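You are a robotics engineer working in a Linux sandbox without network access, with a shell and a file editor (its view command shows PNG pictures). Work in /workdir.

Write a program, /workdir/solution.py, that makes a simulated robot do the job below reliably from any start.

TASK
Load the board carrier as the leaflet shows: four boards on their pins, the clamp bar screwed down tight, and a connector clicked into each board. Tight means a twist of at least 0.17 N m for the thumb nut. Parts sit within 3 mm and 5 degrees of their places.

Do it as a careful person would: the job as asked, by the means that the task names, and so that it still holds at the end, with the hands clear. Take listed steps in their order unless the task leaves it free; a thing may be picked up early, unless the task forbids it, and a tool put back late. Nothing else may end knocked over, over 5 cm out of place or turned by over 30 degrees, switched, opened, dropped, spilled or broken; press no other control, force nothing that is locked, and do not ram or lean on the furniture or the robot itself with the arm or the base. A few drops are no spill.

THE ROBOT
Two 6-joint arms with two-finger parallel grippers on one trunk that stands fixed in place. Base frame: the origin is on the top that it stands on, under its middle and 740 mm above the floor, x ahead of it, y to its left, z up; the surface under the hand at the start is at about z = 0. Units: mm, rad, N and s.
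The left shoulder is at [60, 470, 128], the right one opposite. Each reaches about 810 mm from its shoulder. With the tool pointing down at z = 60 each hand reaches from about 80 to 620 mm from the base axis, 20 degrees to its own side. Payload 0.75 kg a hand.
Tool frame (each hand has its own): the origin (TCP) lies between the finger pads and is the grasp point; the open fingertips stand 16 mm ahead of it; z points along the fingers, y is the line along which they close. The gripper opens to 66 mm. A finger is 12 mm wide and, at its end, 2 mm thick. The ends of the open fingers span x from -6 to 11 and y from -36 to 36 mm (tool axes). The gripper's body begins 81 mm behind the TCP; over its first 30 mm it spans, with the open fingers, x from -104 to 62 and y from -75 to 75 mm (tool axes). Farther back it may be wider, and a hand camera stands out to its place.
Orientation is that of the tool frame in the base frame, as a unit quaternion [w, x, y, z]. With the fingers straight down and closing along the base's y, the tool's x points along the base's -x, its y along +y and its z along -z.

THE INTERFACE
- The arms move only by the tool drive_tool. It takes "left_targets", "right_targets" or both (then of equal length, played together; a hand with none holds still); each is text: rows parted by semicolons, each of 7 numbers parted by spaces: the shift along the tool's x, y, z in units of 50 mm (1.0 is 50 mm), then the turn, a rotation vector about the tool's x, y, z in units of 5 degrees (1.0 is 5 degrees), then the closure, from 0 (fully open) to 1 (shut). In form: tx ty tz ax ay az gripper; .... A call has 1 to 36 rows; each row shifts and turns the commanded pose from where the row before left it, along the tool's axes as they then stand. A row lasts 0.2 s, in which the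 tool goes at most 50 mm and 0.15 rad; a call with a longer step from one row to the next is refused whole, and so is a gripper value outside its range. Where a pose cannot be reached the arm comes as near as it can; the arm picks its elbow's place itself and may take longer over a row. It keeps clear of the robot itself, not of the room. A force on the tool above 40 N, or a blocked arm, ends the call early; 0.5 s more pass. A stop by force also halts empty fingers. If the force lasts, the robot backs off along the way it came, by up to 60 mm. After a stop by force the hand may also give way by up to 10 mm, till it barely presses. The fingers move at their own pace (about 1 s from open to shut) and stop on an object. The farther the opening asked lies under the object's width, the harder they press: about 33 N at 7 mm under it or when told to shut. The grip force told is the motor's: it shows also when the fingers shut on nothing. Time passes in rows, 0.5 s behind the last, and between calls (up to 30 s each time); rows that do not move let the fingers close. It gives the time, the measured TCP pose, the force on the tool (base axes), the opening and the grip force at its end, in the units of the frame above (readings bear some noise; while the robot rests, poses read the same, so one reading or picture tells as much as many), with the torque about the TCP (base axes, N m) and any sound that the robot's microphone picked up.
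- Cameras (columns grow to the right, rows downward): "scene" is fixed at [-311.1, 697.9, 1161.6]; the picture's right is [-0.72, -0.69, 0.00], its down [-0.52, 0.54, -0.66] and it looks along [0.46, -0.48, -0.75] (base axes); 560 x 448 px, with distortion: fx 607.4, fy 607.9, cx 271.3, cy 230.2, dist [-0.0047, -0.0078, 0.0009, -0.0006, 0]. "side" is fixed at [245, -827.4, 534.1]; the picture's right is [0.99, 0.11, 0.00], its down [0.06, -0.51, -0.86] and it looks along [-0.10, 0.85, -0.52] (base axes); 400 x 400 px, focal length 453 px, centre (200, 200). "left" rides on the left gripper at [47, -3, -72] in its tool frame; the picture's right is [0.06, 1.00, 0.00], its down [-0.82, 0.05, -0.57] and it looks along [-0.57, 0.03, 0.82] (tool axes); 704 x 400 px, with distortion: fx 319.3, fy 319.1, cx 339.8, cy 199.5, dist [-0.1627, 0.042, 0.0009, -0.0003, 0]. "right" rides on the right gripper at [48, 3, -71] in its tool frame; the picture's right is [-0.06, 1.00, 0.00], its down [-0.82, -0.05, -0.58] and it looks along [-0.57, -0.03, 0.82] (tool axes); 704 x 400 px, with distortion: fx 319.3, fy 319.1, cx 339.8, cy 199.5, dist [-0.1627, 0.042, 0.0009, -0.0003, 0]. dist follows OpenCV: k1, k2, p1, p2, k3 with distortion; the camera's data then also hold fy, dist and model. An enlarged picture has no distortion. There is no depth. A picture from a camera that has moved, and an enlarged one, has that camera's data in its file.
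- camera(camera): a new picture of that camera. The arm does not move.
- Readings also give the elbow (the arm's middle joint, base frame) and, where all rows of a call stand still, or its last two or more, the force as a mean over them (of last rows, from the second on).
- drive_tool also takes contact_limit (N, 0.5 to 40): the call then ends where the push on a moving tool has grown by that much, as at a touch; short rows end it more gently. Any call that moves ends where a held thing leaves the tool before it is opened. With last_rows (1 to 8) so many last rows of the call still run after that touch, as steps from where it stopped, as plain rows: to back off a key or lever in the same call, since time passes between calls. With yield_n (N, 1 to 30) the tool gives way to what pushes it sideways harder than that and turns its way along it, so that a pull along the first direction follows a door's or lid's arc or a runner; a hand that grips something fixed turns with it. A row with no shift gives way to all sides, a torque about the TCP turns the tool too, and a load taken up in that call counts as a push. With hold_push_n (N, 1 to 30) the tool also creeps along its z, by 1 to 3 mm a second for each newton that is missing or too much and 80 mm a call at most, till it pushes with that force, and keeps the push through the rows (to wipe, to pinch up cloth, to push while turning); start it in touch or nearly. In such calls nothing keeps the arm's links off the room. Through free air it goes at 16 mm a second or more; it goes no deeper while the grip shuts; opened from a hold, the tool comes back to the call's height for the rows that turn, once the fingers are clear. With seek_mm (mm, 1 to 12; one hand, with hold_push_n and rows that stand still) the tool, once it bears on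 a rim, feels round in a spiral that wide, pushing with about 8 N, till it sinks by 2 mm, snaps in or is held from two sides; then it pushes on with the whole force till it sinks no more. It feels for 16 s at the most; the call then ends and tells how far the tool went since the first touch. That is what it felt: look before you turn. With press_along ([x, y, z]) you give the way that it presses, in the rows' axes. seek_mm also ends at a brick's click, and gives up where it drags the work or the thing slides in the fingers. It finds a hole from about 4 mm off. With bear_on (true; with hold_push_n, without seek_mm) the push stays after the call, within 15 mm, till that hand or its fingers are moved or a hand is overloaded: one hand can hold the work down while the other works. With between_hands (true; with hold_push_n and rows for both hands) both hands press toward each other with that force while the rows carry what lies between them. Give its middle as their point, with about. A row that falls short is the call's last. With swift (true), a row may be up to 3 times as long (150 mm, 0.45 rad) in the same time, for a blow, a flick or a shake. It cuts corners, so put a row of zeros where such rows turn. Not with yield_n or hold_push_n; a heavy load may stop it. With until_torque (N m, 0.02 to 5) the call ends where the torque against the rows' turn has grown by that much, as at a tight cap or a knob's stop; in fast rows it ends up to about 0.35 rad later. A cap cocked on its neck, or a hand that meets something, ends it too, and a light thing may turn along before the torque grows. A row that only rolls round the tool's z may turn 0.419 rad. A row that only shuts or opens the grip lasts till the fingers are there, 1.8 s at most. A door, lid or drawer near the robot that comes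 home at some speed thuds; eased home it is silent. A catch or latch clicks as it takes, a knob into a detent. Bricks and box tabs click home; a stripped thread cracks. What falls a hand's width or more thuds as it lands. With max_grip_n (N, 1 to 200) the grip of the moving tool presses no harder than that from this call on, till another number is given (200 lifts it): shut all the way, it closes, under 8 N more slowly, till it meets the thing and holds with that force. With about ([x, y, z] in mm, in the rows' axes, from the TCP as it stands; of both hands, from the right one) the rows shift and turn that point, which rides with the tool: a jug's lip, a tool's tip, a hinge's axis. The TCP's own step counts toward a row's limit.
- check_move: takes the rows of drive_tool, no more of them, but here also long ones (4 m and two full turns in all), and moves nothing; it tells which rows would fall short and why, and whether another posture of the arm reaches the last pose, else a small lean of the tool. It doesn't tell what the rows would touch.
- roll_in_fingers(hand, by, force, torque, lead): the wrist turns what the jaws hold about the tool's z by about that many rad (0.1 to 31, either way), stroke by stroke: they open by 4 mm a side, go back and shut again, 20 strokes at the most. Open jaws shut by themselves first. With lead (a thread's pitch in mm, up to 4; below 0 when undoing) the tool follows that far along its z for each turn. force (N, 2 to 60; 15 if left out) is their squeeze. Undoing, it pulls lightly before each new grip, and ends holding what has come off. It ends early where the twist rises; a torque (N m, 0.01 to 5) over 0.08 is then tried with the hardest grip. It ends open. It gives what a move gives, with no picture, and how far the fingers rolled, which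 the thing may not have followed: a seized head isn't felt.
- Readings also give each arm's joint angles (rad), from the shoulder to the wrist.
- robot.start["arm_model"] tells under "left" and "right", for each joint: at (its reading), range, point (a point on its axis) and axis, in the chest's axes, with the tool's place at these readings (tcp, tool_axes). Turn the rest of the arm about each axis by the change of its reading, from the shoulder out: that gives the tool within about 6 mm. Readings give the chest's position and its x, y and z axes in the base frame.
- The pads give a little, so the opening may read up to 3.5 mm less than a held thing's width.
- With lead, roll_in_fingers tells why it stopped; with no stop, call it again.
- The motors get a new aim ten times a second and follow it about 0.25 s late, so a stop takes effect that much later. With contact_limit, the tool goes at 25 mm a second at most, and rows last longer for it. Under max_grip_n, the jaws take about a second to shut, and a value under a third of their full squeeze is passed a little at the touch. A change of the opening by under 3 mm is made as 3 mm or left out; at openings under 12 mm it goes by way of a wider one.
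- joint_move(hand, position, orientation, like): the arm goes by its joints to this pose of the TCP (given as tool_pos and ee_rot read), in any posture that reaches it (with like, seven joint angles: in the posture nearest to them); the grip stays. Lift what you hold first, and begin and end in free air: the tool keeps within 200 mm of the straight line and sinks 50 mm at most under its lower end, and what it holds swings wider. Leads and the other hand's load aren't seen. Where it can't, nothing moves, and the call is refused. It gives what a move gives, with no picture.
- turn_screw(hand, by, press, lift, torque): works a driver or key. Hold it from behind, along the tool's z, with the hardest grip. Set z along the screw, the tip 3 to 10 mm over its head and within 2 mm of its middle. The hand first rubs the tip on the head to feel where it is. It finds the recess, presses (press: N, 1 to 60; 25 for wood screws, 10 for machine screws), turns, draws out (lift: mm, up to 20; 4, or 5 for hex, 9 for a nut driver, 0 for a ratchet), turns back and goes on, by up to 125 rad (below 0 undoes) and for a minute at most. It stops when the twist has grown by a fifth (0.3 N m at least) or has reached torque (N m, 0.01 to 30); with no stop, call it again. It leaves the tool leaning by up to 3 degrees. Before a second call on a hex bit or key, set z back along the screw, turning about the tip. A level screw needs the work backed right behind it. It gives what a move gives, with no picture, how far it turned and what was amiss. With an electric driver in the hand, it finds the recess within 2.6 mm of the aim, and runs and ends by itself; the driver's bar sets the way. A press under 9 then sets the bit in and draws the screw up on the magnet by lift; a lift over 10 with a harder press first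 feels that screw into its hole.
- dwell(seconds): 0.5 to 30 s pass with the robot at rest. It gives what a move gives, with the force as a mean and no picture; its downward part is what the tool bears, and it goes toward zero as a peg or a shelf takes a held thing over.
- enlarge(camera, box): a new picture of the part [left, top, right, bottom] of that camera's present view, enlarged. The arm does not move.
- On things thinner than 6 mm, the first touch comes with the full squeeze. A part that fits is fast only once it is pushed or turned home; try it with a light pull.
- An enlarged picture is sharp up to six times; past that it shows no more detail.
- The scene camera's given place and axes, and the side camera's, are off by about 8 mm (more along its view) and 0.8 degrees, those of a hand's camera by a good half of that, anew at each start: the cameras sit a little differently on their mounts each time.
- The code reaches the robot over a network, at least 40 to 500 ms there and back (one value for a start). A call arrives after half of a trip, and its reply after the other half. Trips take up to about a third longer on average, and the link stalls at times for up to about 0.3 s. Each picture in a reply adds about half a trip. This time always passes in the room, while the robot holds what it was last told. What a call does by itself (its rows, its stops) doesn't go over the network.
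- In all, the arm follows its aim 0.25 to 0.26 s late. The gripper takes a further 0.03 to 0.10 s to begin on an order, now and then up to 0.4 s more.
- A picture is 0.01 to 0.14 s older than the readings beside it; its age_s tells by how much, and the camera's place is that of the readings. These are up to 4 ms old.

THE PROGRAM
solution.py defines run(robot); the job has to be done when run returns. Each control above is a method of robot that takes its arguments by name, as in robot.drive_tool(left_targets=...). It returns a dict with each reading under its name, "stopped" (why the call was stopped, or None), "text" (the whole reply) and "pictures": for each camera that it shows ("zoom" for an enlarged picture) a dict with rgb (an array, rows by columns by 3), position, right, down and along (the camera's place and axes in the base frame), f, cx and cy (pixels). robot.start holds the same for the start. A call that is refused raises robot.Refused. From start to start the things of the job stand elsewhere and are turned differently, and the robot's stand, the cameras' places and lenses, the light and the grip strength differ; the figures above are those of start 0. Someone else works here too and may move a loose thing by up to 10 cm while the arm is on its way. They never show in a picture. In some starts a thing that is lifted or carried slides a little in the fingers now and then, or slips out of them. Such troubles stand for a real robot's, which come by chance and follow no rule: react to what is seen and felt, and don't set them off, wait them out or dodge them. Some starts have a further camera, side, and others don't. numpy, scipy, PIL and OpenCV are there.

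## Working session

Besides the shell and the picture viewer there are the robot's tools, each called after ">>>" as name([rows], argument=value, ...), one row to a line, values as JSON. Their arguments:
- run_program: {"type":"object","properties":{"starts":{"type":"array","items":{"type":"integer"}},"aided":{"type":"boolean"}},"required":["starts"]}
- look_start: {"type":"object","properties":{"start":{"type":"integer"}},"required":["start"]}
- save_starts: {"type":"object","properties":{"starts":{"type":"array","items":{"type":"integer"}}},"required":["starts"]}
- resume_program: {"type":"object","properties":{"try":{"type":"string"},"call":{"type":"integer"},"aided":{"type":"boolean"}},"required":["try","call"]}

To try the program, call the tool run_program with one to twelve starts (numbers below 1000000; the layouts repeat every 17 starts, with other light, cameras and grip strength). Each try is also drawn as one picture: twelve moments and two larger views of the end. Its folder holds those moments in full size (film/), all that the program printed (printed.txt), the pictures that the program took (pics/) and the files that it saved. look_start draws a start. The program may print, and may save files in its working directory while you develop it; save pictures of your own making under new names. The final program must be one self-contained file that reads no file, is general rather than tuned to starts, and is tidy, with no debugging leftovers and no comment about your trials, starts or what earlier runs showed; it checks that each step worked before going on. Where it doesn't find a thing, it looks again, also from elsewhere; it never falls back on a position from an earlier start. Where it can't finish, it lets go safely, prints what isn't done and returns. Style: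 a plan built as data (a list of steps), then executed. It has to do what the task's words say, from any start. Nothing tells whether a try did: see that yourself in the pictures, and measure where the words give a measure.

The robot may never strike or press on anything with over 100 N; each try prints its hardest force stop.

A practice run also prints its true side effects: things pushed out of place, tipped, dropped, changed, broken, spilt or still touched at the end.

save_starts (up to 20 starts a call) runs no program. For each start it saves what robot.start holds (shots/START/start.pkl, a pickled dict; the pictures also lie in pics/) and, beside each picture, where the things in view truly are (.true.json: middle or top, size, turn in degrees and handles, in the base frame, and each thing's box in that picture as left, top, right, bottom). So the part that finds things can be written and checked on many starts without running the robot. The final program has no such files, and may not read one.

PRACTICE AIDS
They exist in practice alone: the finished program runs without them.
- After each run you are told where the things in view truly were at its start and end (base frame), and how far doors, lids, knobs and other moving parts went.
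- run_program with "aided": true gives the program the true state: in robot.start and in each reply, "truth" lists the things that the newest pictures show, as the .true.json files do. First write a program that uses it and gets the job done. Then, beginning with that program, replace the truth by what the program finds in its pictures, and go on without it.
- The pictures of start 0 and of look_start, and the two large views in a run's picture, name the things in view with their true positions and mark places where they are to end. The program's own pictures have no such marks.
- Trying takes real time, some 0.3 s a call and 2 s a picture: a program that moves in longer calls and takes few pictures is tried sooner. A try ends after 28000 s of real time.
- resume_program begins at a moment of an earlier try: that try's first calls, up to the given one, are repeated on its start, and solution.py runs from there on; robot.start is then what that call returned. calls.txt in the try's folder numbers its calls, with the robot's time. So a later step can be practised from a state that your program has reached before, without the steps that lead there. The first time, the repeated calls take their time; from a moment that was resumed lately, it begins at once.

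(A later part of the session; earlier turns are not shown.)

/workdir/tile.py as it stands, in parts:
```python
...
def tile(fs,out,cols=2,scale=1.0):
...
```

```bash
cd /workdir; ls; ls src runs; wc -l src/*
```

```text
__pycache__
dev.py
fits_005_start10.pkl
fits_005_start14.pkl
geo.py
geo_poses.pkl
gfit.py
kin.py
pics
plot.py
runs
shots
solution.py
src
start0
t1.py
t2.py
t3.py
t4.py
t5.py
t6.py
tile.py
v
xarm.py
xlib.py
runs:
002_start8
003_start10
004_start10
005_start10
005_start14
006_start11
007_start10
008_start10
009_start10
009_start3

src:
a_base.py
b_shape.py
c_view.py
d_parts.py
e_kin.py
   61 src/a_base.py
   86 src/b_shape.py
  163 src/c_view.py
   28 src/d_parts.py
   54 src/e_kin.py
  392 total
```

```bash
cd /workdir; cat src/a_base.py src/b_shape.py src/c_view.py src/d_parts.py src/e_kin.py
```

```text
import cv2
import numpy as np
from scipy.spatial import ConvexHull
from scipy.spatial.transform import Rotation


# ---------------------------------------------------------------- poses (4 x 4, mm)

def pose(xyz=(0, 0, 0), yaw=0.0, turn=None):
    """A pose from a place and either a yaw in degrees or a rotation matrix."""
    T = np.eye(4)
    T[:3, :3] = spin([0, 0, np.radians(yaw)]) if turn is None else turn
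    T[:3, 3] = xyz
    return T


def spin(vector):
    return cv2.Rodrigues(np.asarray(vector, float))[0]


def spin_vector(R):
    return Rotation.from_matrix(R).as_rotvec()


def inverse(T):
    return pose(-T[:3, :3].T @ T[:3, 3], turn=T[:3, :3].T)


def apply(T, points):
    return np.asarray(points, float) @ T[:3, :3].T + T[:3, 3]


def twist(step):
    """The pose of a small step: three shifts and a rotation vector."""
    return pose(step[:3], turn=spin(step[3:]))


def untwist(T):
    return np.r_[T[:3, 3], spin_vector(T[:3, :3])]


def yaw_of(T):
    return np.degrees(np.arctan2(T[1, 0], T[0, 0]))


def tilt_of(T):
    return np.degrees(np.arccos(np.clip(T[2, 2], -1, 1)))


def wrap(degrees):
    return (degrees + 180) % 360 - 180


def norm(v, axis=None):
    return np.linalg.norm(v, axis=axis)


def spread(shift, turn):
    """Standard deviations of a pose, from mm and degrees."""
    return np.r_[np.broadcast_to(shift, 3), np.radians(np.broadcast_to(turn, 3))]


# ---------------------------------------------------------------- shapes

def block(x, y, z, bevel=0.0):
    """Corners of a box with the given spans and bevelled edges."""
    return np.array([[x[i] + bevel * (1 - 2 * i) * (axis != 0), y[j] + bevel * (1 - 2 * j) * (axis != 1),
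                      z[k] + bevel * (1 - 2 * k) * (axis != 2)]
                     for i in (0, 1) for j in (0, 1) for k in (0, 1) for axis in range(3 if bevel else 1)], float)


def ring(x, y, z, radius, sides=24):
    a = np.arange(sides) * 2 * np.pi / sides
    return np.c_[x + radius * np.cos(a), y + radius * np.sin(a), np.full(sides, float(z))]


def rod(x, y, *levels):
    """Corners of an upright round solid from (height, radius) pairs."""
    return np.vstack([ring(x, y, z, radius) for z, radius in levels])


class Shape:
    """Convex solids and flat marks, as points along their edges and as things that hide."""

    def __init__(self, solids=(), marks=(), step=2.0):
        self.solids, self.planes, rows = list(solids), [], [np.zeros((0, 13))]
        for corners in solids:
            hull = ConvexHull(corners)
            self.planes.append(np.unique(hull.equations.round(4), axis=0))
            for i, face in enumerate(hull.simplices):
                for k, j in enumerate(hull.neighbors[i]):
                    n1, n2 = hull.equations[i, :3], hull.equations[j, :3]
                    if j > i and n1 @ n2 < 0.9999:
                        rows.append(self._edge(*corners[np.delete(face, k)], n1, n2, step))
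        up = np.array([0, 0, 1.0])
        for loop in marks:
            rows += [self._edge(a, b, up, up, step) for a, b in zip(loop, np.roll(loop, -1, axis=0))]
        self.rows = np.vstack(rows)

    @staticmethod
    def _edge(a, b, n1, n2, step):
        length = norm(b - a)
        count = max(1, int(round(length / step)))
        points = a + (np.arange(count)[:, None] + 0.5) / count * (b - a)
        rest = np.r_[(b - a) / length, n1, n2, length / count]
        return np.c_[points, np.tile(rest, (count, 1))]

    def moved(self, T):
        shape, R = Shape(), T[:3, :3]
        shape.solids = [apply(T, s) for s in self.solids]
        shape.planes = [np.c_[p[:, :3] @ R.T, p[:, 3] - p[:, :3] @ R.T @ T[:3, 3]] for p in self.planes]
        shape.rows = np.c_[apply(T, self.rows[:, :3]),
                           (self.rows[:, 3:12].reshape(-1, 3) @ R.T).reshape(-1, 9), self.rows[:, 12]]
        return shape

    def __add__(self, other):
        shape = Shape()
        shape.solids, shape.planes = self.solids + other.solids, self.planes + other.planes
        shape.rows = np.vstack([self.rows, other.rows])
        return shape

    def hides(self, eye, points, grow=-0.1):
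        """Which of the points lie behind or inside a solid, as seen from the eye."""
        hidden = np.zeros(len(points), bool)
        rays = points - eye
        unit = rays / norm(rays, 1)[:, None]
        for corners, planes in zip(self.solids, self.planes):
            middle = corners.mean(0)
            radius = norm(corners - middle, 1).max() + abs(grow)
            near = np.flatnonzero(norm(np.cross(unit, middle - eye), 1) < radius)
            rate = rays[near] @ planes[:, :3].T
            rate[np.abs(rate) < 1e-9] = 1e-9
            at = (grow - planes[:, 3] - planes[:, :3] @ eye) / rate
            enter = np.where(rate < 0, at, 0).max(1, initial=0)
            hidden[near] |= enter < np.where(rate > 0, at, 1).min(1, initial=1)
        return hidden

    def edges(self, eye):
        """The edge points that show from the eye, as rows of point, direction and length."""
        rows = self.rows
        rays = eye - rows[:, :3]
        faces = [(rays * rows[:, k:k + 3]).sum(1) > 0 for k in (6, 9)]
        bend = (rows[:, 6:9] * rows[:, 9:12]).sum(1)
        rounded = (bend > 0.9) & (bend < 0.9999)
        rows = rows[np.where(rounded, faces[0] ^ faces[1], faces[0] | faces[1])]
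        return rows[~self.hides(eye, rows[:, :3])][:, [0, 1, 2, 3, 4, 5, 12]]


# ---------------------------------------------------------------- pictures

class View:
    """One picture with its lens. Poses given to it are in the camera's frame."""

    def __init__(self, picture, screen=None):
        self.rgb = picture["rgb"].astype(np.float32)
        self.size = np.array(self.rgb.shape[1::-1])
        self.focal = np.array([picture["f"], picture.get("fy", picture["f"])])
        self.centre = np.array([picture["cx"], picture["cy"]]) - 0.5
        self.dist = np.array(picture.get("dist", np.zeros(5)), float)
        axes = np.array([picture["right"], picture["down"], picture["along"]]).T
        self.told = pose(picture["position"], turn=Rotation.from_matrix(axes).as_matrix())
        self.screen = screen or Shape()
        self.tone = cv2.GaussianBlur(np.sqrt(self.rgb + 12) * 16, (0, 0), 0.7)
        self.maps = {}

    def project(self, points):
        depth = np.maximum(points[..., 2], 1e-3)
        x, y = np.clip(points[..., 0] / depth, -3, 3), np.clip(points[..., 1] / depth, -3, 3)
        k1, k2, p1, p2 = self.dist[:4]
        r = x * x + y * y
        s = 1 + k1 * r + k2 * r * r
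        bent = np.stack([x * s + 2 * p1 * x * y + p2 * (r + 2 * x * x),
                         y * s + p1 * (r + 2 * y * y) + 2 * p2 * x * y], -1)
        return bent * self.focal + self.centre

    def inside(self, pixels, margin=2):
        return np.all((pixels > margin) & (pixels < self.size - 1 - margin), axis=-1)

    def sample(self, image, pixels):
        return cv2.remap(image, pixels.astype(np.float32), None, cv2.INTER_LINEAR, borderMode=cv2.BORDER_REPLICATE)

    def edges(self, shape, T):
        """The shape's edge points that show in this picture, in the shape's frame."""
        rows = shape.edges(inverse(T)[:3, 3])
        points = apply(T, rows[:, :3])
        rows = rows[self.inside(self.project(points), 3) & (points[:, 2] > 20)]
        return rows[~self.screen.hides(np.zeros(3), apply(T, rows[:, :3]), 0.0)]

    def across(self, rows, T):
        """Pixels of edge points, their unit normals, and the pixels per mm along the edge."""
        pixels = self.project(apply(T, rows[:, :3]))
        along = (self.project(apply(T, rows[:, :3] + 0.1 * rows[:, 3:6])) - pixels) * 10
        scale = np.maximum(norm(along, 1), 1e-6)
        return pixels, along[:, ::-1] * [-1, 1] / scale[:, None], scale

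    def steps(self, pixels, normals, reach):
        """Strength of the picture's steps at whole-pixel offsets along the normals."""
        offsets = np.arange(-reach - 2, reach + 3)
        line = pixels[:, None] + normals[:, None] * offsets[:, None]
        side = (normals[:, ::-1] * [1.5, -1.5])[:, None]
        tone = sum(self.sample(self.tone, line + k * side) for k in (-1, 0, 1)) / 3
        return norm(tone[:, 2:] - tone[:, :-2], 2) / np.sqrt(3)

    def match(self, rows, T, reach):
        """For each edge point, the offset in pixels to the step that suits it best, and its strength."""
        pixels, normals, scale = self.across(rows, T)
        power = self.steps(pixels, normals, reach)
        before, mid, after = power[:, :-2], power[:, 1:-1], power[:, 2:]
        peak = (mid > before) & (mid >= after)
        offsets = np.arange(-reach, reach + 1) + np.where(
            peak, 0.5 * (before - after) / np.minimum(before - 2 * mid + after, -1e-6), 0)
        merit = peak * mid / (mid + 25) * np.exp(-0.5 * (offsets / (0.6 * reach)) ** 2)
        pick = np.arange(len(rows)), merit.argmax(1)
        return pixels, normals, scale, offsets[pick], (mid * peak)[pick]

    def edge_maps(self, blur):
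        """How sure an edge lies near each pixel, for eight directions of its normal."""
        if blur not in self.maps:
            tone = cv2.GaussianBlur(self.tone, (0, 0), 0.7)
            gx, gy = (cv2.Sobel(tone, -1, *d, ksize=3) / 4 for d in ((1, 0), (0, 1)))
            xx, xy, yy = (gx * gx).mean(2), (gx * gy).mean(2), (gy * gy).mean(2)
            maps = []
            for angle in np.arange(8) * np.pi / 8:
                c, s = np.cos(angle), np.sin(angle)
                power = c * c * xx + 2 * c * s * xy + s * s * yy
                sure = (power / (xx + yy + 1e-3)) ** 3 * power / (power + 36)
                sure = cv2.dilate(sure.astype(np.float32), np.ones((blur, blur), np.uint8))
                sure = cv2.GaussianBlur(sure, (0, 0), blur / 3)
                maps.append(sure - 0.5 * cv2.blur(sure, (6 * blur + 1, 6 * blur + 1)))
            self.maps[blur] = maps
        return self.maps[blur]

    def search(self, shape, guesses, reach_mm, blur=3, keep=3):
        """The poses that suit the picture best, from the guesses slid across the line of sight."""
        maps, best = self.edge_maps(blur), []
        rows = self.edges(shape, guesses[0])
        if len(rows) < 6:
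            return []
        middle = rows[:, :3].mean(0)
        reach = int(np.clip(reach_mm * self.focal[0] / apply(guesses[0], middle)[2], 2, 90))
        maps = [cv2.copyMakeBorder(m, *[reach] * 4, cv2.BORDER_CONSTANT) for m in maps]
        shown = guesses[0]
        for T in guesses:
            if norm(spin_vector(shown[:3, :3].T @ T[:3, :3])) > 0.25:
                rows, shown = self.edges(shape, T), T
            some = rows[::1 + len(rows) // 300]
            pixels, normals, scale = self.across(some, T)
            ok = self.inside(pixels)
            if ok.sum() < 6:
                continue
            bins = np.round(np.arctan2(normals[:, 1], normals[:, 0]) * 8 / np.pi).astype(int) % 8
            weights = (some[:, 6] * scale)[ok]
            score = np.zeros((2 * reach + 1, 2 * reach + 1), np.float32)
            for (x, y), b, w in zip(pixels[ok].round().astype(int), bins[ok], weights / weights.sum()):
                score += np.float32(w) * maps[b][y:y + 2 * reach + 1, x:x + 2 * reach + 1]
            centre = apply(T, middle)
            slope = (self.project(centre + np.eye(3)) - self.project(centre)).T
            for _ in range(2):
                y, x = np.unravel_index(score.argmax(), score.shape)
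                shift = np.linalg.solve(np.vstack([slope, centre]), [x - reach, y - reach, 0])
                best.append((score[y, x], pose(shift) @ T))
                score[max(y - 4, 0):y + 5, max(x - 4, 0):x + 5] = -1
        best.sort(key=lambda item: -item[0])
        return [T for _, T in best[:keep]]


class Fit:
    """A shape's pose in the camera, what the edges alone tell of it, and the share of edges found."""

    def __init__(self, T, information, found, length):
        self.T, self.information, self.found, self.length = T, information, found, length


def fit_edges(views, shape, guess, doubt, reach_mm=(3, 2, 1.2, 0.7, 0.5), start=None):
    """Pull a shape's edges onto the steps of pictures from one place; doubt is the guess's covariance."""
    T = guess if start is None else start
    prior = np.linalg.inv(doubt)
    information, found, length = np.zeros((6, 6)), 0.0, 0.0
    for stage, mm in enumerate(reach_mm):
        if stage in (0, len(reach_mm) - 2):
            shown = [view.edges(shape, T) for view in views]
        parts = []
        for view, rows in zip(views, shown):
            if len(rows) < 4:
                continue
            points = apply(T, rows[:, :3])
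            per_mm = view.focal[0] / np.median(points[:, 2])
            reach = int(np.clip(round(mm * per_mm), 2, 30))
            pixels, normals, scale, offsets, power = view.match(rows, T, reach)
            slope = np.stack([((view.project(points + 0.1 * T[:3, k]) - pixels) * normals).sum(1) * 10
                              for k in range(3)], 1)
            seen = rows[:, 6] * np.minimum(1, scale / per_mm)
            sigma = np.hypot(0.35, 0.06 * per_mm)
            parts.append(np.c_[slope, np.cross(rows[:, :3], slope), offsets, power ** 2 / (power ** 2 + 36),
                               seen, np.full(len(rows), sigma), np.full(len(rows), max(0.3 * reach, 1.5 * sigma))])
        if not parts:
            return Fit(T, np.zeros((6, 6)), 0.0, 0.0)
        data = np.vstack(parts)
        J, (offsets, strength, seen, sigma, width) = data[:, :6], data[:, 6:].T
        off, step = untwist(inverse(guess) @ T), np.zeros(6)
        for _ in range(5):
            agree = strength / (1 + ((offsets - J @ step) / width) ** 2) ** 2
            weight = agree * seen / 6 / np.maximum(sigma, width / 1.5) ** 2
            information = J.T @ (J * weight[:, None])
            step = np.linalg.solve(information + prior, J.T @ (weight * offsets) - prior @ off)
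        T = T @ twist(step)
        length = seen.sum()
        found = (strength * seen * (np.abs(offsets - J @ step) < 2.2 * sigma)).sum() / length
    return Fit(T, information, found, length)


# ---------------------------------------------------------------- the gripper and the parts

def finger_corners(opening, side, grow=0.0):
    corners = np.array([[8.1, 0, 14.5], [-1.8, 0, 14.6], [8.1, 1.7, 14.5], [-1.8, 1.7, 14.6],
                        [20.1, 4.8, -40.8], [17.9, 24.9, -36.2], [-23.9, 6.3, -44.6], [-23.9, 26, -44.6]])
    corners += grow * np.sign(corners - [3, 1, 0]) * [1, 1, 1]
    return (corners + [0, opening / 2, 0]) * [1, side, 1]


def finger_outline(opening):
    """The edges of the fingers that stand out against the bench in the hand's own camera."""
    shape, facing = Shape(), np.array([0.6, 0, -0.8])
    for side in (-1, 1):
        c = finger_corners(opening, side)
        shape.rows = np.vstack([shape.rows] + [Shape._edge(c[a], c[b], facing, facing, 1.0)
                                               for a, b in ((2, 5), (0, 1), (0, 2), (1, 6))])
    return shape


def finger_screen(opening):
    """What the fingers hide from the hand's own camera."""
    solids = []
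    for side in (-1, 1):
        knuckle = (block((-25, 31), (4, 30), (-75, -42)) + [0, opening / 2, 0]) * [1, side, 1]
        solids += [finger_corners(opening, side, 0.8), knuckle]
    return Shape(solids, step=100)


# ---------------------------------------------------------------- kinematics

class Linkage:
    """An arm's six joints, rebuilt at zero angles from the robot's own description."""

    def __init__(self, start, hand):
        model = start["arm_model"][hand]
        used = [j for j, axis in enumerate(model["axis"]) if norm(axis) > 0.5]
        self.used, self.limits = used, np.array(model["range"])[used]
        points, axes, at = (np.array(model[key], float)[used] for key in ("point", "axis", "at"))
        self.sense = np.sign(axes[0, 2])
        self.base = points[1] + [0, 0, start["chest position"][2]]
        upper = spin(-axes[1] * at[1]) @ (points[2] - points[1])
        outward = spin([0, 0, self.sense * at[0]])[:, 0]
        self.upper = np.array([upper @ outward, 0, upper[2]])
        self.fore = norm(points[4] - points[2])
        self.tool = norm(np.array(model["tcp"]) - points[4])

    def frames(self, q):
        """Places and axes of the joints, and the tool's pose."""
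        R, at, points, axes = np.eye(3), self.base, [], []
        roll, pitch = np.array([0, 0, self.sense]), np.array([0, 1.0, 0])
        links = (None, self.upper, [0, 0, self.fore], None, None, [0, 0, self.tool])
        for angle, axis, link in zip(q, (roll, pitch, pitch, roll, pitch, roll), links):
            points.append(at)
            axes.append(R @ axis)
            R = R @ spin(axis * angle)
            at = at if link is None else at + R @ link
        return np.array(points), np.array(axes), pose(at, turn=R)

    def forward(self, q):
        return self.frames(q)[2]

    def jacobian(self, q, point=None):
        points, axes, T = self.frames(q)
        return np.vstack([np.cross(axes, (T[:3, 3] if point is None else point) - points).T, axes.T])

    def solve(self, T):
        """The elbow-up angles for a tool pose, or None where it is beyond reach."""
        wrist = T[:3, 3] - self.tool * T[:3, 2] - self.base
        upper, span = norm(self.upper), norm(wrist)
        fold = (span ** 2 - upper ** 2 - self.fore ** 2) / (2 * upper * self.fore)
        if abs(fold) > 1:
            return None
        fold, crook = np.arccos(fold), np.arctan2(self.upper[0], self.upper[2])
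        heading = np.arctan2(wrist[1], wrist[0])
        lean = np.arctan2(norm(wrist[:2]), wrist[2]) - np.arctan2(self.fore * np.sin(fold),
                                                                  upper + self.fore * np.cos(fold))
        W = (spin([0, 0, heading]) @ spin([0, lean + fold, 0])).T @ T[:3, :3]
        return np.array([self.sense * heading, lean - crook, fold + crook,
                         self.sense * np.arctan2(W[1, 2], W[0, 2]), np.arccos(np.clip(W[2, 2], -1, 1)),
                         self.sense * np.arctan2(W[2, 1], -W[2, 0])])
```

```bash
cd /workdir; cat dev.py gfit.py t1.py t4.py xarm.py tile.py
```

```text
import sys,json,glob,pickle,os,time
def loadsrc(names,g):
    for n in names: exec(compile(open(n).read(),n,'exec'),g)
loadsrc(sorted(glob.glob('/workdir/src/*.py')),globals())
from tile import tile
np.set_printoptions(precision=2,suppress=True,linewidth=200)
def loadpic(f):
    d=json.load(open(f[:-4]+'.json')); d['rgb']=cv2.imread(f)[:,:,::-1].copy(); return d
def draw(view,items,scale=1,gain=1.0):
    im=np.clip(view.rgb[:,:,::-1]*gain,0,255).astype(np.uint8).copy()
    if scale!=1: im=cv2.resize(im,None,fx=scale,fy=scale,interpolation=cv2.INTER_CUBIC)
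    for k,(shape,T) in enumerate(items):
        rows=view.edges(shape,T)
        if len(rows)==0: continue
        px=view.project(apply(T,rows[:,:3]))
        for p in (px+0.5)*scale-0.5:
            x,y=int(round(p[0])),int(round(p[1]))
            im[max(y,0):y+1,max(x,0):x+1]=[(0,0,255),(0,255,0),(255,0,255),(0,255,255)][k%4]
    return im
from dev import *
from scipy.optimize import least_squares
def gfit(mk,pars,views,free,rounds=4,reach=1.0):
    """views: list of (View,T). fit dims + poses"""
    pars=dict(pars); Ts=[T for _,T in views]
    for it in range(rounds):
        sh=mk(**pars); D=[]
        for n in free:
            s2=mk(**{**pars,n:pars[n]+1e-3})
            # match rows by nearest
            from scipy.spatial import cKDTree
            key=lambda r:np.c_[r[:,:3],np.abs(r[:,3:6])*0.3]
            d,i=cKDTree(key(s2.rows)).query(key(sh.rows)); dd=(s2.rows[i,:3]-sh.rows[:,:3])/1e-3; dd[d>0.02]=0; D.append(dd)
        tree=cKDTree(sh.rows[:,:3])
        H=np.eye(len(free))*0.5; g=np.zeros(len(free)); fs=[]
        for k,(v,_) in enumerate(views):
            f=fit_edges([v],sh,Ts[k],np.diag(spread(10,5)**2),reach_mm=(reach,0.7*reach,0.5,0.4) if it==0 else (0.6,0.4,0.4)); Ts[k]=T=f.T; fs.append(round(f.found,2))
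            rows=v.edges(sh,T); idx=tree.query(rows[:,:3])[1]; pts=apply(T,rows[:,:3]); per=v.focal[0]/np.median(pts[:,2])
            px,nr,sc,off,pw=v.match(rows,T,max(2,int(per*(0.9 if it<rounds-2 else 0.5))))
            sl=np.stack([((v.project(pts+0.1*T[:3,a])-px)*nr).sum(1)*10 for a in range(3)],1)
            J=np.c_[sl,np.cross(rows[:,:3],sl)]; G=np.stack([(sl*d[idx]).sum(1) for d in D],1)
            sg=np.hypot(0.35,0.06*per); w=pw**2/(pw**2+36)*rows[:,6]/sg**2/(1+(off/(3*sg))**2)**2
            A=J.T@(J*w[:,None])+np.eye(6)*1e-3; B=J.T@(G*w[:,None])
            H+=G.T@(G*w[:,None])-B.T@np.linalg.solve(A,B); g+=G.T@(w*off)-B.T@np.linalg.solve(A,J.T@(w*off))
        st=np.linalg.solve(H,g)
        for n,s in zip(free,st): pars[n]+=s
    print({n:(round(float(pars[n]),2),round(float(s),2)) for n,s in zip(free,np.sqrt(np.diag(np.linalg.inv(H))))},fs)
    return pars,Ts
from gfit import *
import geo
def carrier(p=60,a=20,y0=-25,y1=23,h=31,t=24,px=18,py0=-23,py1=-1,ph=36.7,sx=132.5,sy=12,sh=41.6,sr=6,bv=0.5,bx=136,by=-41,br=5,st=63,tr=3,pr=1.5,t0=8,pb=1.0):
    S=[block((-150,150),(-55,55),(t0,t),pb)];M=[]
    for k in (-1.5,-.5,.5,1.5):
        S.append(block((k*p-a,k*p+a),(y0,y1),(t-bv,h),bv))
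        for x,y in ((-px,py0),(px,py1)): S.append(rod(k*p+x,y,(h,pr),(ph-2.5,pr),(ph,0.8)))
    for s in (-1,1):
        S+= [rod(s*sx,sy,(t,sr),(sh,sr)),rod(s*sx,sy,(sh,tr),(st-1.5,tr),(st,1.8))]
        M.append(ring(s*bx,by,t,br))
    return Shape(S,M,1.0)
if __name__=='__main__':
    src=open('geo.py').read().split("if __name__=='__main__':")[1]
    import textwrap; calls=[]
    def ba(v,p):
        P=geo.ba(v,p); calls.append([(a[0],twist(np.r_[x[3:],x[:3]])) for a,x in zip(v,P)]); return P
    import io,contextlib
    with contextlib.redirect_stdout(io.StringIO()): exec(textwrap.dedent(src))
    pickle.dump(calls,open('geo_poses.pkl','wb'))
    vs=[(View(loadpic(f)),T) for f,T in calls[0]]
    import inspect; P0={k:v.default for k,v in inspect.signature(carrier).parameters.items()}
    P,Ts=gfit(carrier,P0,vs,'a y0 y1 h t py0 py1 ph sx sy sh sr bx by br tr pr bv t0 pb'.split(),6)
    sh=carrier(**P)
    tile([draw(v,[(sh,T)],1,1.5) for (v,_),T in zip(vs[:4],Ts)],'v/a.png',2)
from gfit import *
from t1 import carrier
import kin
def tool(r,h):
    q=r[h+'_ee_rot']; return pose(r[h+'_tool_pos'],turn=Rotation.from_quat([*q[1:],q[0]]).as_matrix())
def fitmount(v,X,op=66):
    F=finger_outline(op); G=[inverse(X)@pose(inverse(X)[:3,:3].T@[0,0,d]) for d in np.arange(-12,13,2.)]
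    return max((fit_edges([v],F,inverse(X),np.diag(spread(6,0.5)**2),(2,1,.5,.5),start=T) for T in v.search(F,G,12)),key=lambda f:f.found)
if __name__=='__main__':
  C=carrier(y0=-24.7,y1=23.5,h=30.5,t=23.7,sy=12.4,by=-40.2,bx=135.8,t0=7,pb=0.5,bv=0.3); C.rows=C.rows[::2]*np.r_[np.ones(12),2]
  for run in ('005_start10','005_start14'):
    D=pickle.load(open(f'runs/{run}/log.pkl','rb')); W=pose([*D['car']['centre'][:2],0],D['car']['yaw']); out=[]; ims=[]; mount={}
    for e in D['log']:
        if 'pic' not in e: continue
        h=e['h']; v=View(e['pic']); X=inverse(tool(e['r'],h))@v.told
        if h not in mount: f=fitmount(v,X); mount[h]=f.T; print('mount',f.found,untwist(X@f.T)*[1,1,1,57,57,57])
        v.screen=finger_screen(66).moved(mount[h]); t=time.time()
        T0=inverse(v.told)@W
        G=[pose([0,0,d],a)@T0 for a in (0,-2,2,-4,4,-6,6) for d in (-12,0,12)]
        f=max((fit_edges([v],C,T0,np.diag(spread(20,5)**2),(6,4,3,2,1,.6,.5),start=T) for T in v.search(C,G,30,5,4)),key=lambda f:f.found)
        Tc=W@inverse(f.T); d=untwist(inverse(v.told)@Tc)*[1,1,1,57,57,57]
        if run=='005_start10' and e['tag']=='cal': print(h,round(f.found,2),d,np.sqrt(np.diag(np.linalg.inv(f.information)))*[1,1,1,57,57,57],round(time.time()-t,2))
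        out.append(dict(e,T=f.T,info=f.information,found=f.found,told=v.told)); 
        if len(ims)<6: ims.append(draw(v,[(C,f.T)],1,1.5))
    pickle.dump((out,mount,W),open(f'fits_{run}.pkl','wb'))
  tile(ims,'v/a.png',2)
from dev import *
def tool(r,h):
    q=r[h+'_ee_rot']; return pose(r[h+'_tool_pos'],turn=Rotation.from_quat([*q[1:],q[0]]).as_matrix())
def down(p,yaw=0,pitch=0): return pose(p,turn=spin([0,0,np.radians(yaw)])@spin([0,np.radians(pitch),0])@np.diag([-1.,1,-1]))
class XArm:
    def __init__(s,robot,h):
        s.r=robot;s.h=h;s.k=Linkage(robot.start,h);s.g=0.;s.read(robot.start);s.C=s.T.copy()
        s.X=inverse(s.T)@View(robot.start['pictures'][h]).told
    def read(s,r):
        s.last=r; s.T=tool(r,s.h); qr=np.array(r[s.h+'_joint angles'])[s.k.used]; s.qr=qr
        J=s.k.jacobian(qr)[:3]; e=s.T[:3,3]-s.k.forward(qr)[:3,3]
        s.q=qr+np.linalg.solve(J.T@J/0.1**2+np.eye(6)/0.0003**2,J.T@e/0.1**2); s.F=np.array(r[s.h+'_wrist_force']); s.M=np.array(r[s.h+'_wrist_torque'])
    def send(s,Ts,**kw):
        for i in range(0,len(Ts),36):
            rows=[]
            for T in Ts[i:i+36]:
                d=untwist(inverse(s.C)@T); rows.append(' '.join('%.6f'%v for v in [*d[:3]/50,*np.degrees(d[3:])/5,s.g])); s.C=T
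            r=s.r.drive_tool(**{s.h+'_targets':'; '.join(rows)},**kw); s.read(r)
            if r['stopped']: print('STOP',r['stopped']); s.C=s.T.copy(); return r
        return r
    def move(s,T,step=35,hold=0,**kw):
        rv=spin_vector(s.C[:3,:3].T@T[:3,:3]); d=T[:3,3]-s.C[:3,3]
        n=max(1,int(np.ceil(max(norm(d)/step,norm(rv)/0.14))))
        Ts=[pose(s.C[:3,3]+d*k/n,turn=s.C[:3,:3]@spin(rv*k/n)) for k in range(1,n+1)]
        assert all(s.ok(t) for t in Ts),'unreachable'
        return s.send(Ts+[T]*hold,**kw)
    def ok(s,T):
        q=s.k.solve(T); return q is not None and q[2]>0.45 and np.all(q>s.k.limits[:,0]+.03) and np.all(q<s.k.limits[:,1]-.03)
    def jq(s,qs,**kw): return s.send([s.k.forward(q) for q in qs],**kw)
    @property
    def qc(s): return s.k.solve(s.C)
import cv2,sys,numpy as np,os
def tile(fs,out,cols=2,scale=1.0):
    ims=[]
    for f in fs:
        im=cv2.imread(f) if isinstance(f,str) else f
        if scale!=1: im=cv2.resize(im,None,fx=scale,fy=scale,interpolation=cv2.INTER_AREA if scale<1 else cv2.INTER_CUBIC)
        if isinstance(f,str): cv2.putText(im,os.path.basename(f)[:-4],(4,14),0,0.45,(0,255,255),1)
        ims.append(im)
    h=max(i.shape[0] for i in ims); w=max(i.shape[1] for i in ims)
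    ims=[cv2.copyMakeBorder(i,0,h-i.shape[0],0,w-i.shape[1],0) for i in ims]
    while len(ims)%cols: ims.append(np.zeros_like(ims[0]))
    cv2.imwrite(out,np.vstack([np.hstack(ims[i:i+cols]) for i in range(0,len(ims),cols)]))
if __name__=='__main__':
    tile(sys.argv[4:],sys.argv[1],int(sys.argv[2]),float(sys.argv[3]))
```

```bash
cd /workdir; python3 tile.py v/a.png 2 1.3 start0/pics/000_scene.png start0/pics/000_side.png start0/pics/000_left.png start0/pics/000_right.png; cat start0/pics/000_scene.true.json 2>/dev/null | head -50; ls shots/0 shots/0/pics
```

```text
shots/0:
pics
start.pkl

shots/0/pics:
000_left.json
000_left.png
000_left.true.json
000_right.json
000_right.png
000_right.true.json
000_scene.json
000_scene.png
000_scene.true.json
000_side.json
000_side.png
000_side.true.json
```

View /workdir/v/a.png

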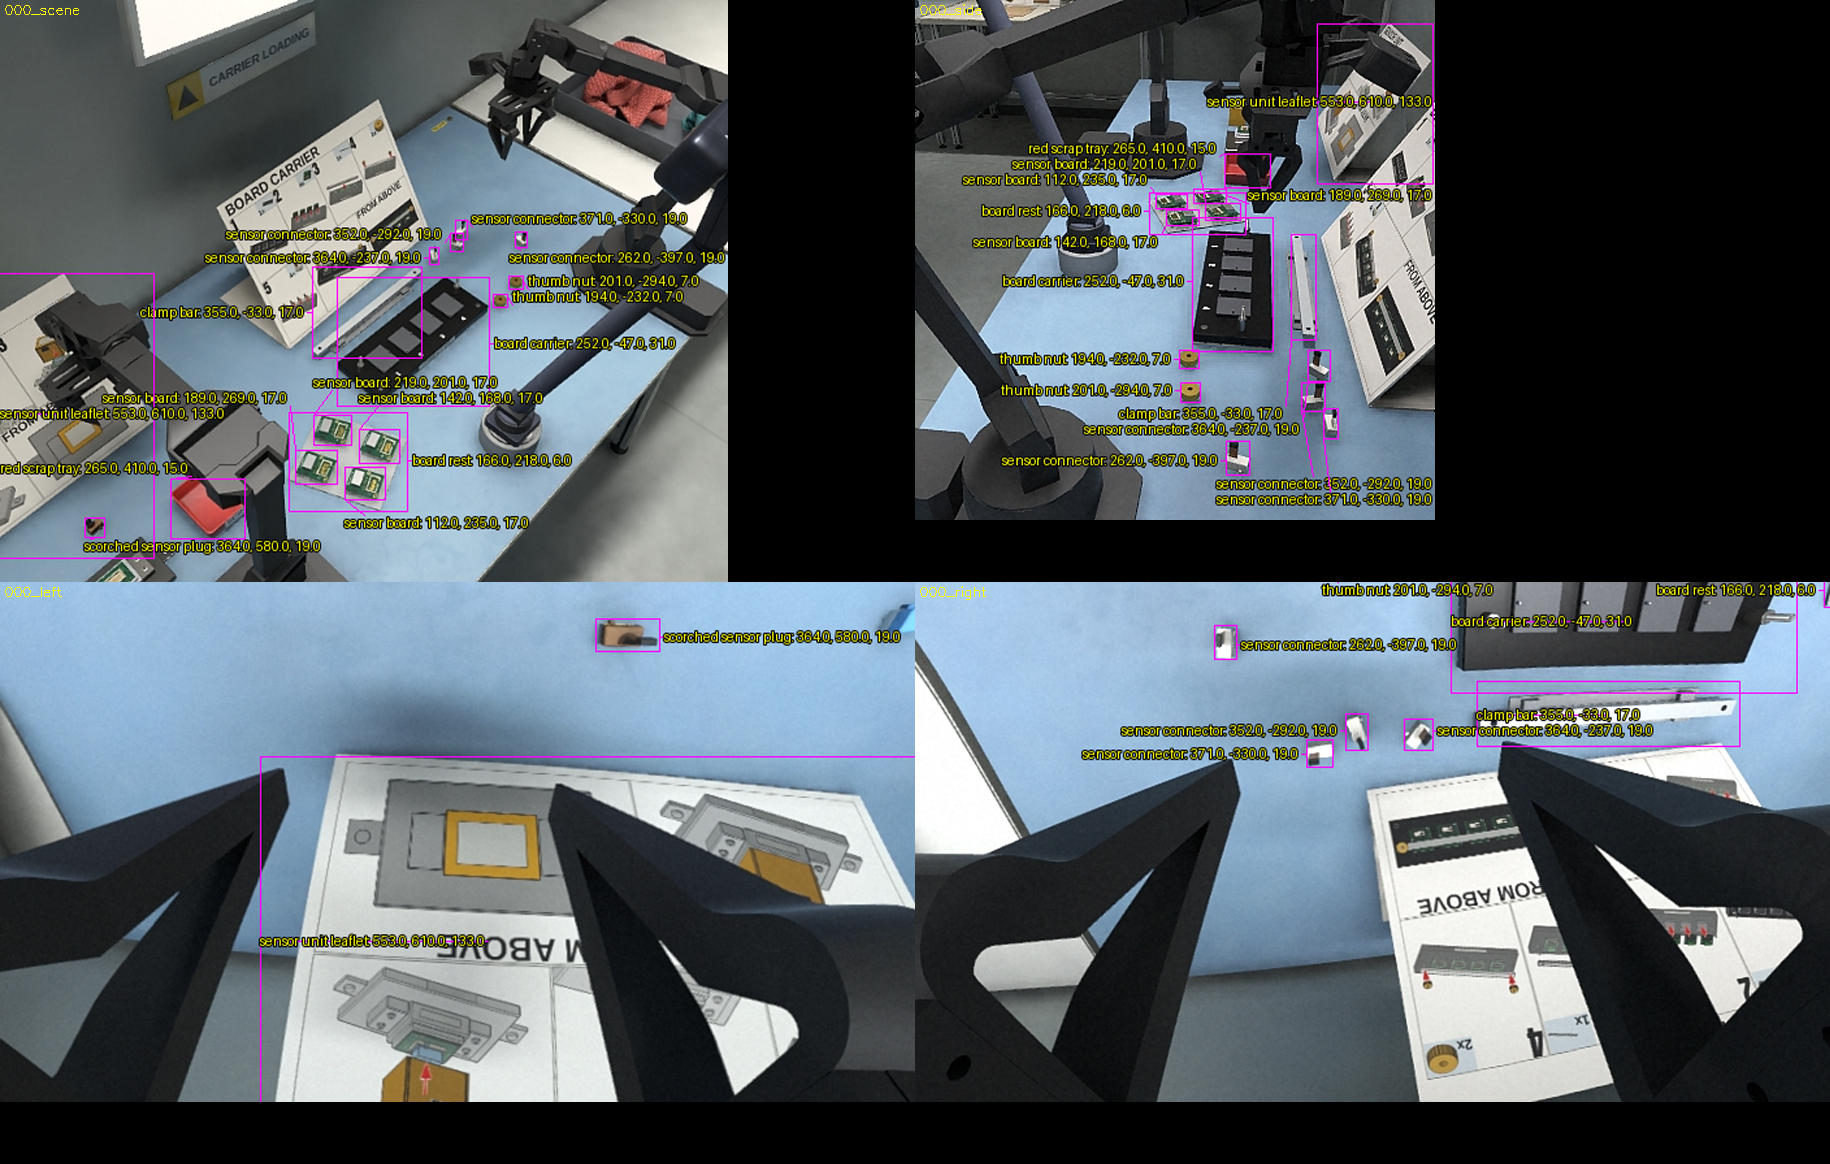

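```bash
cd /workdir; python3 - <<'E'
from tile import tile
tile([f'shots/{i}/pics/000_scene.png' for i in range(17)],'v/a.png',5,0.7)
tile([f'shots/{i}/pics/000_right.png' for i in range(17)],'v/b.png',4,0.68)
E
cat shots/0/pics/000_right.true.json | head -c 900
```

```text
{"time_s": 0.0, "things": [{"name": "board carrier", "centre": [252.0, -47.0, 31.0], "size": [300.0, 110.0, 63.0], "yaw": -91.0, "tilt": 0, "foot_top_z": [0.0, 63.0], "box": [412, -23, 678, 85]}, {"name": "sensor board", "centre": [112.0, 235.0, 17.0], "size": [44.0, 54.0, 11.0], "yaw": -64.0, "tilt": 0, "foot_top_z": [12.0, 23.0]}, {"name": "sensor board", "centre": [142.0, 168.0, 17.0], "size": [44.0, 54.0, 11.0], "yaw": -69.0, "tilt": 0, "foot_top_z": [12.0, 23.0]}, {"name": "sensor board", "centre": [189.0, 269.0, 17.0], "size": [44.0, 54.0, 11.0], "yaw": -67.0, "tilt": 0, "foot_top_z": [12.0, 23.0]}, {"name": "sensor board", "centre": [219.0, 201.0, 17.0], "size": [44.0, 54.0, 11.0], "yaw": -63.0, "tilt": 0, "foot_top_z": [12.0, 23.0]}, {"name": "clamp bar", "centre": [355.0, -33.0, 17.0], "size": [290.0, 16.0, 10.0], "yaw": -90.0, "tilt": 0, "foot_top_z": [12.0, 22.0], "box": [432,
```

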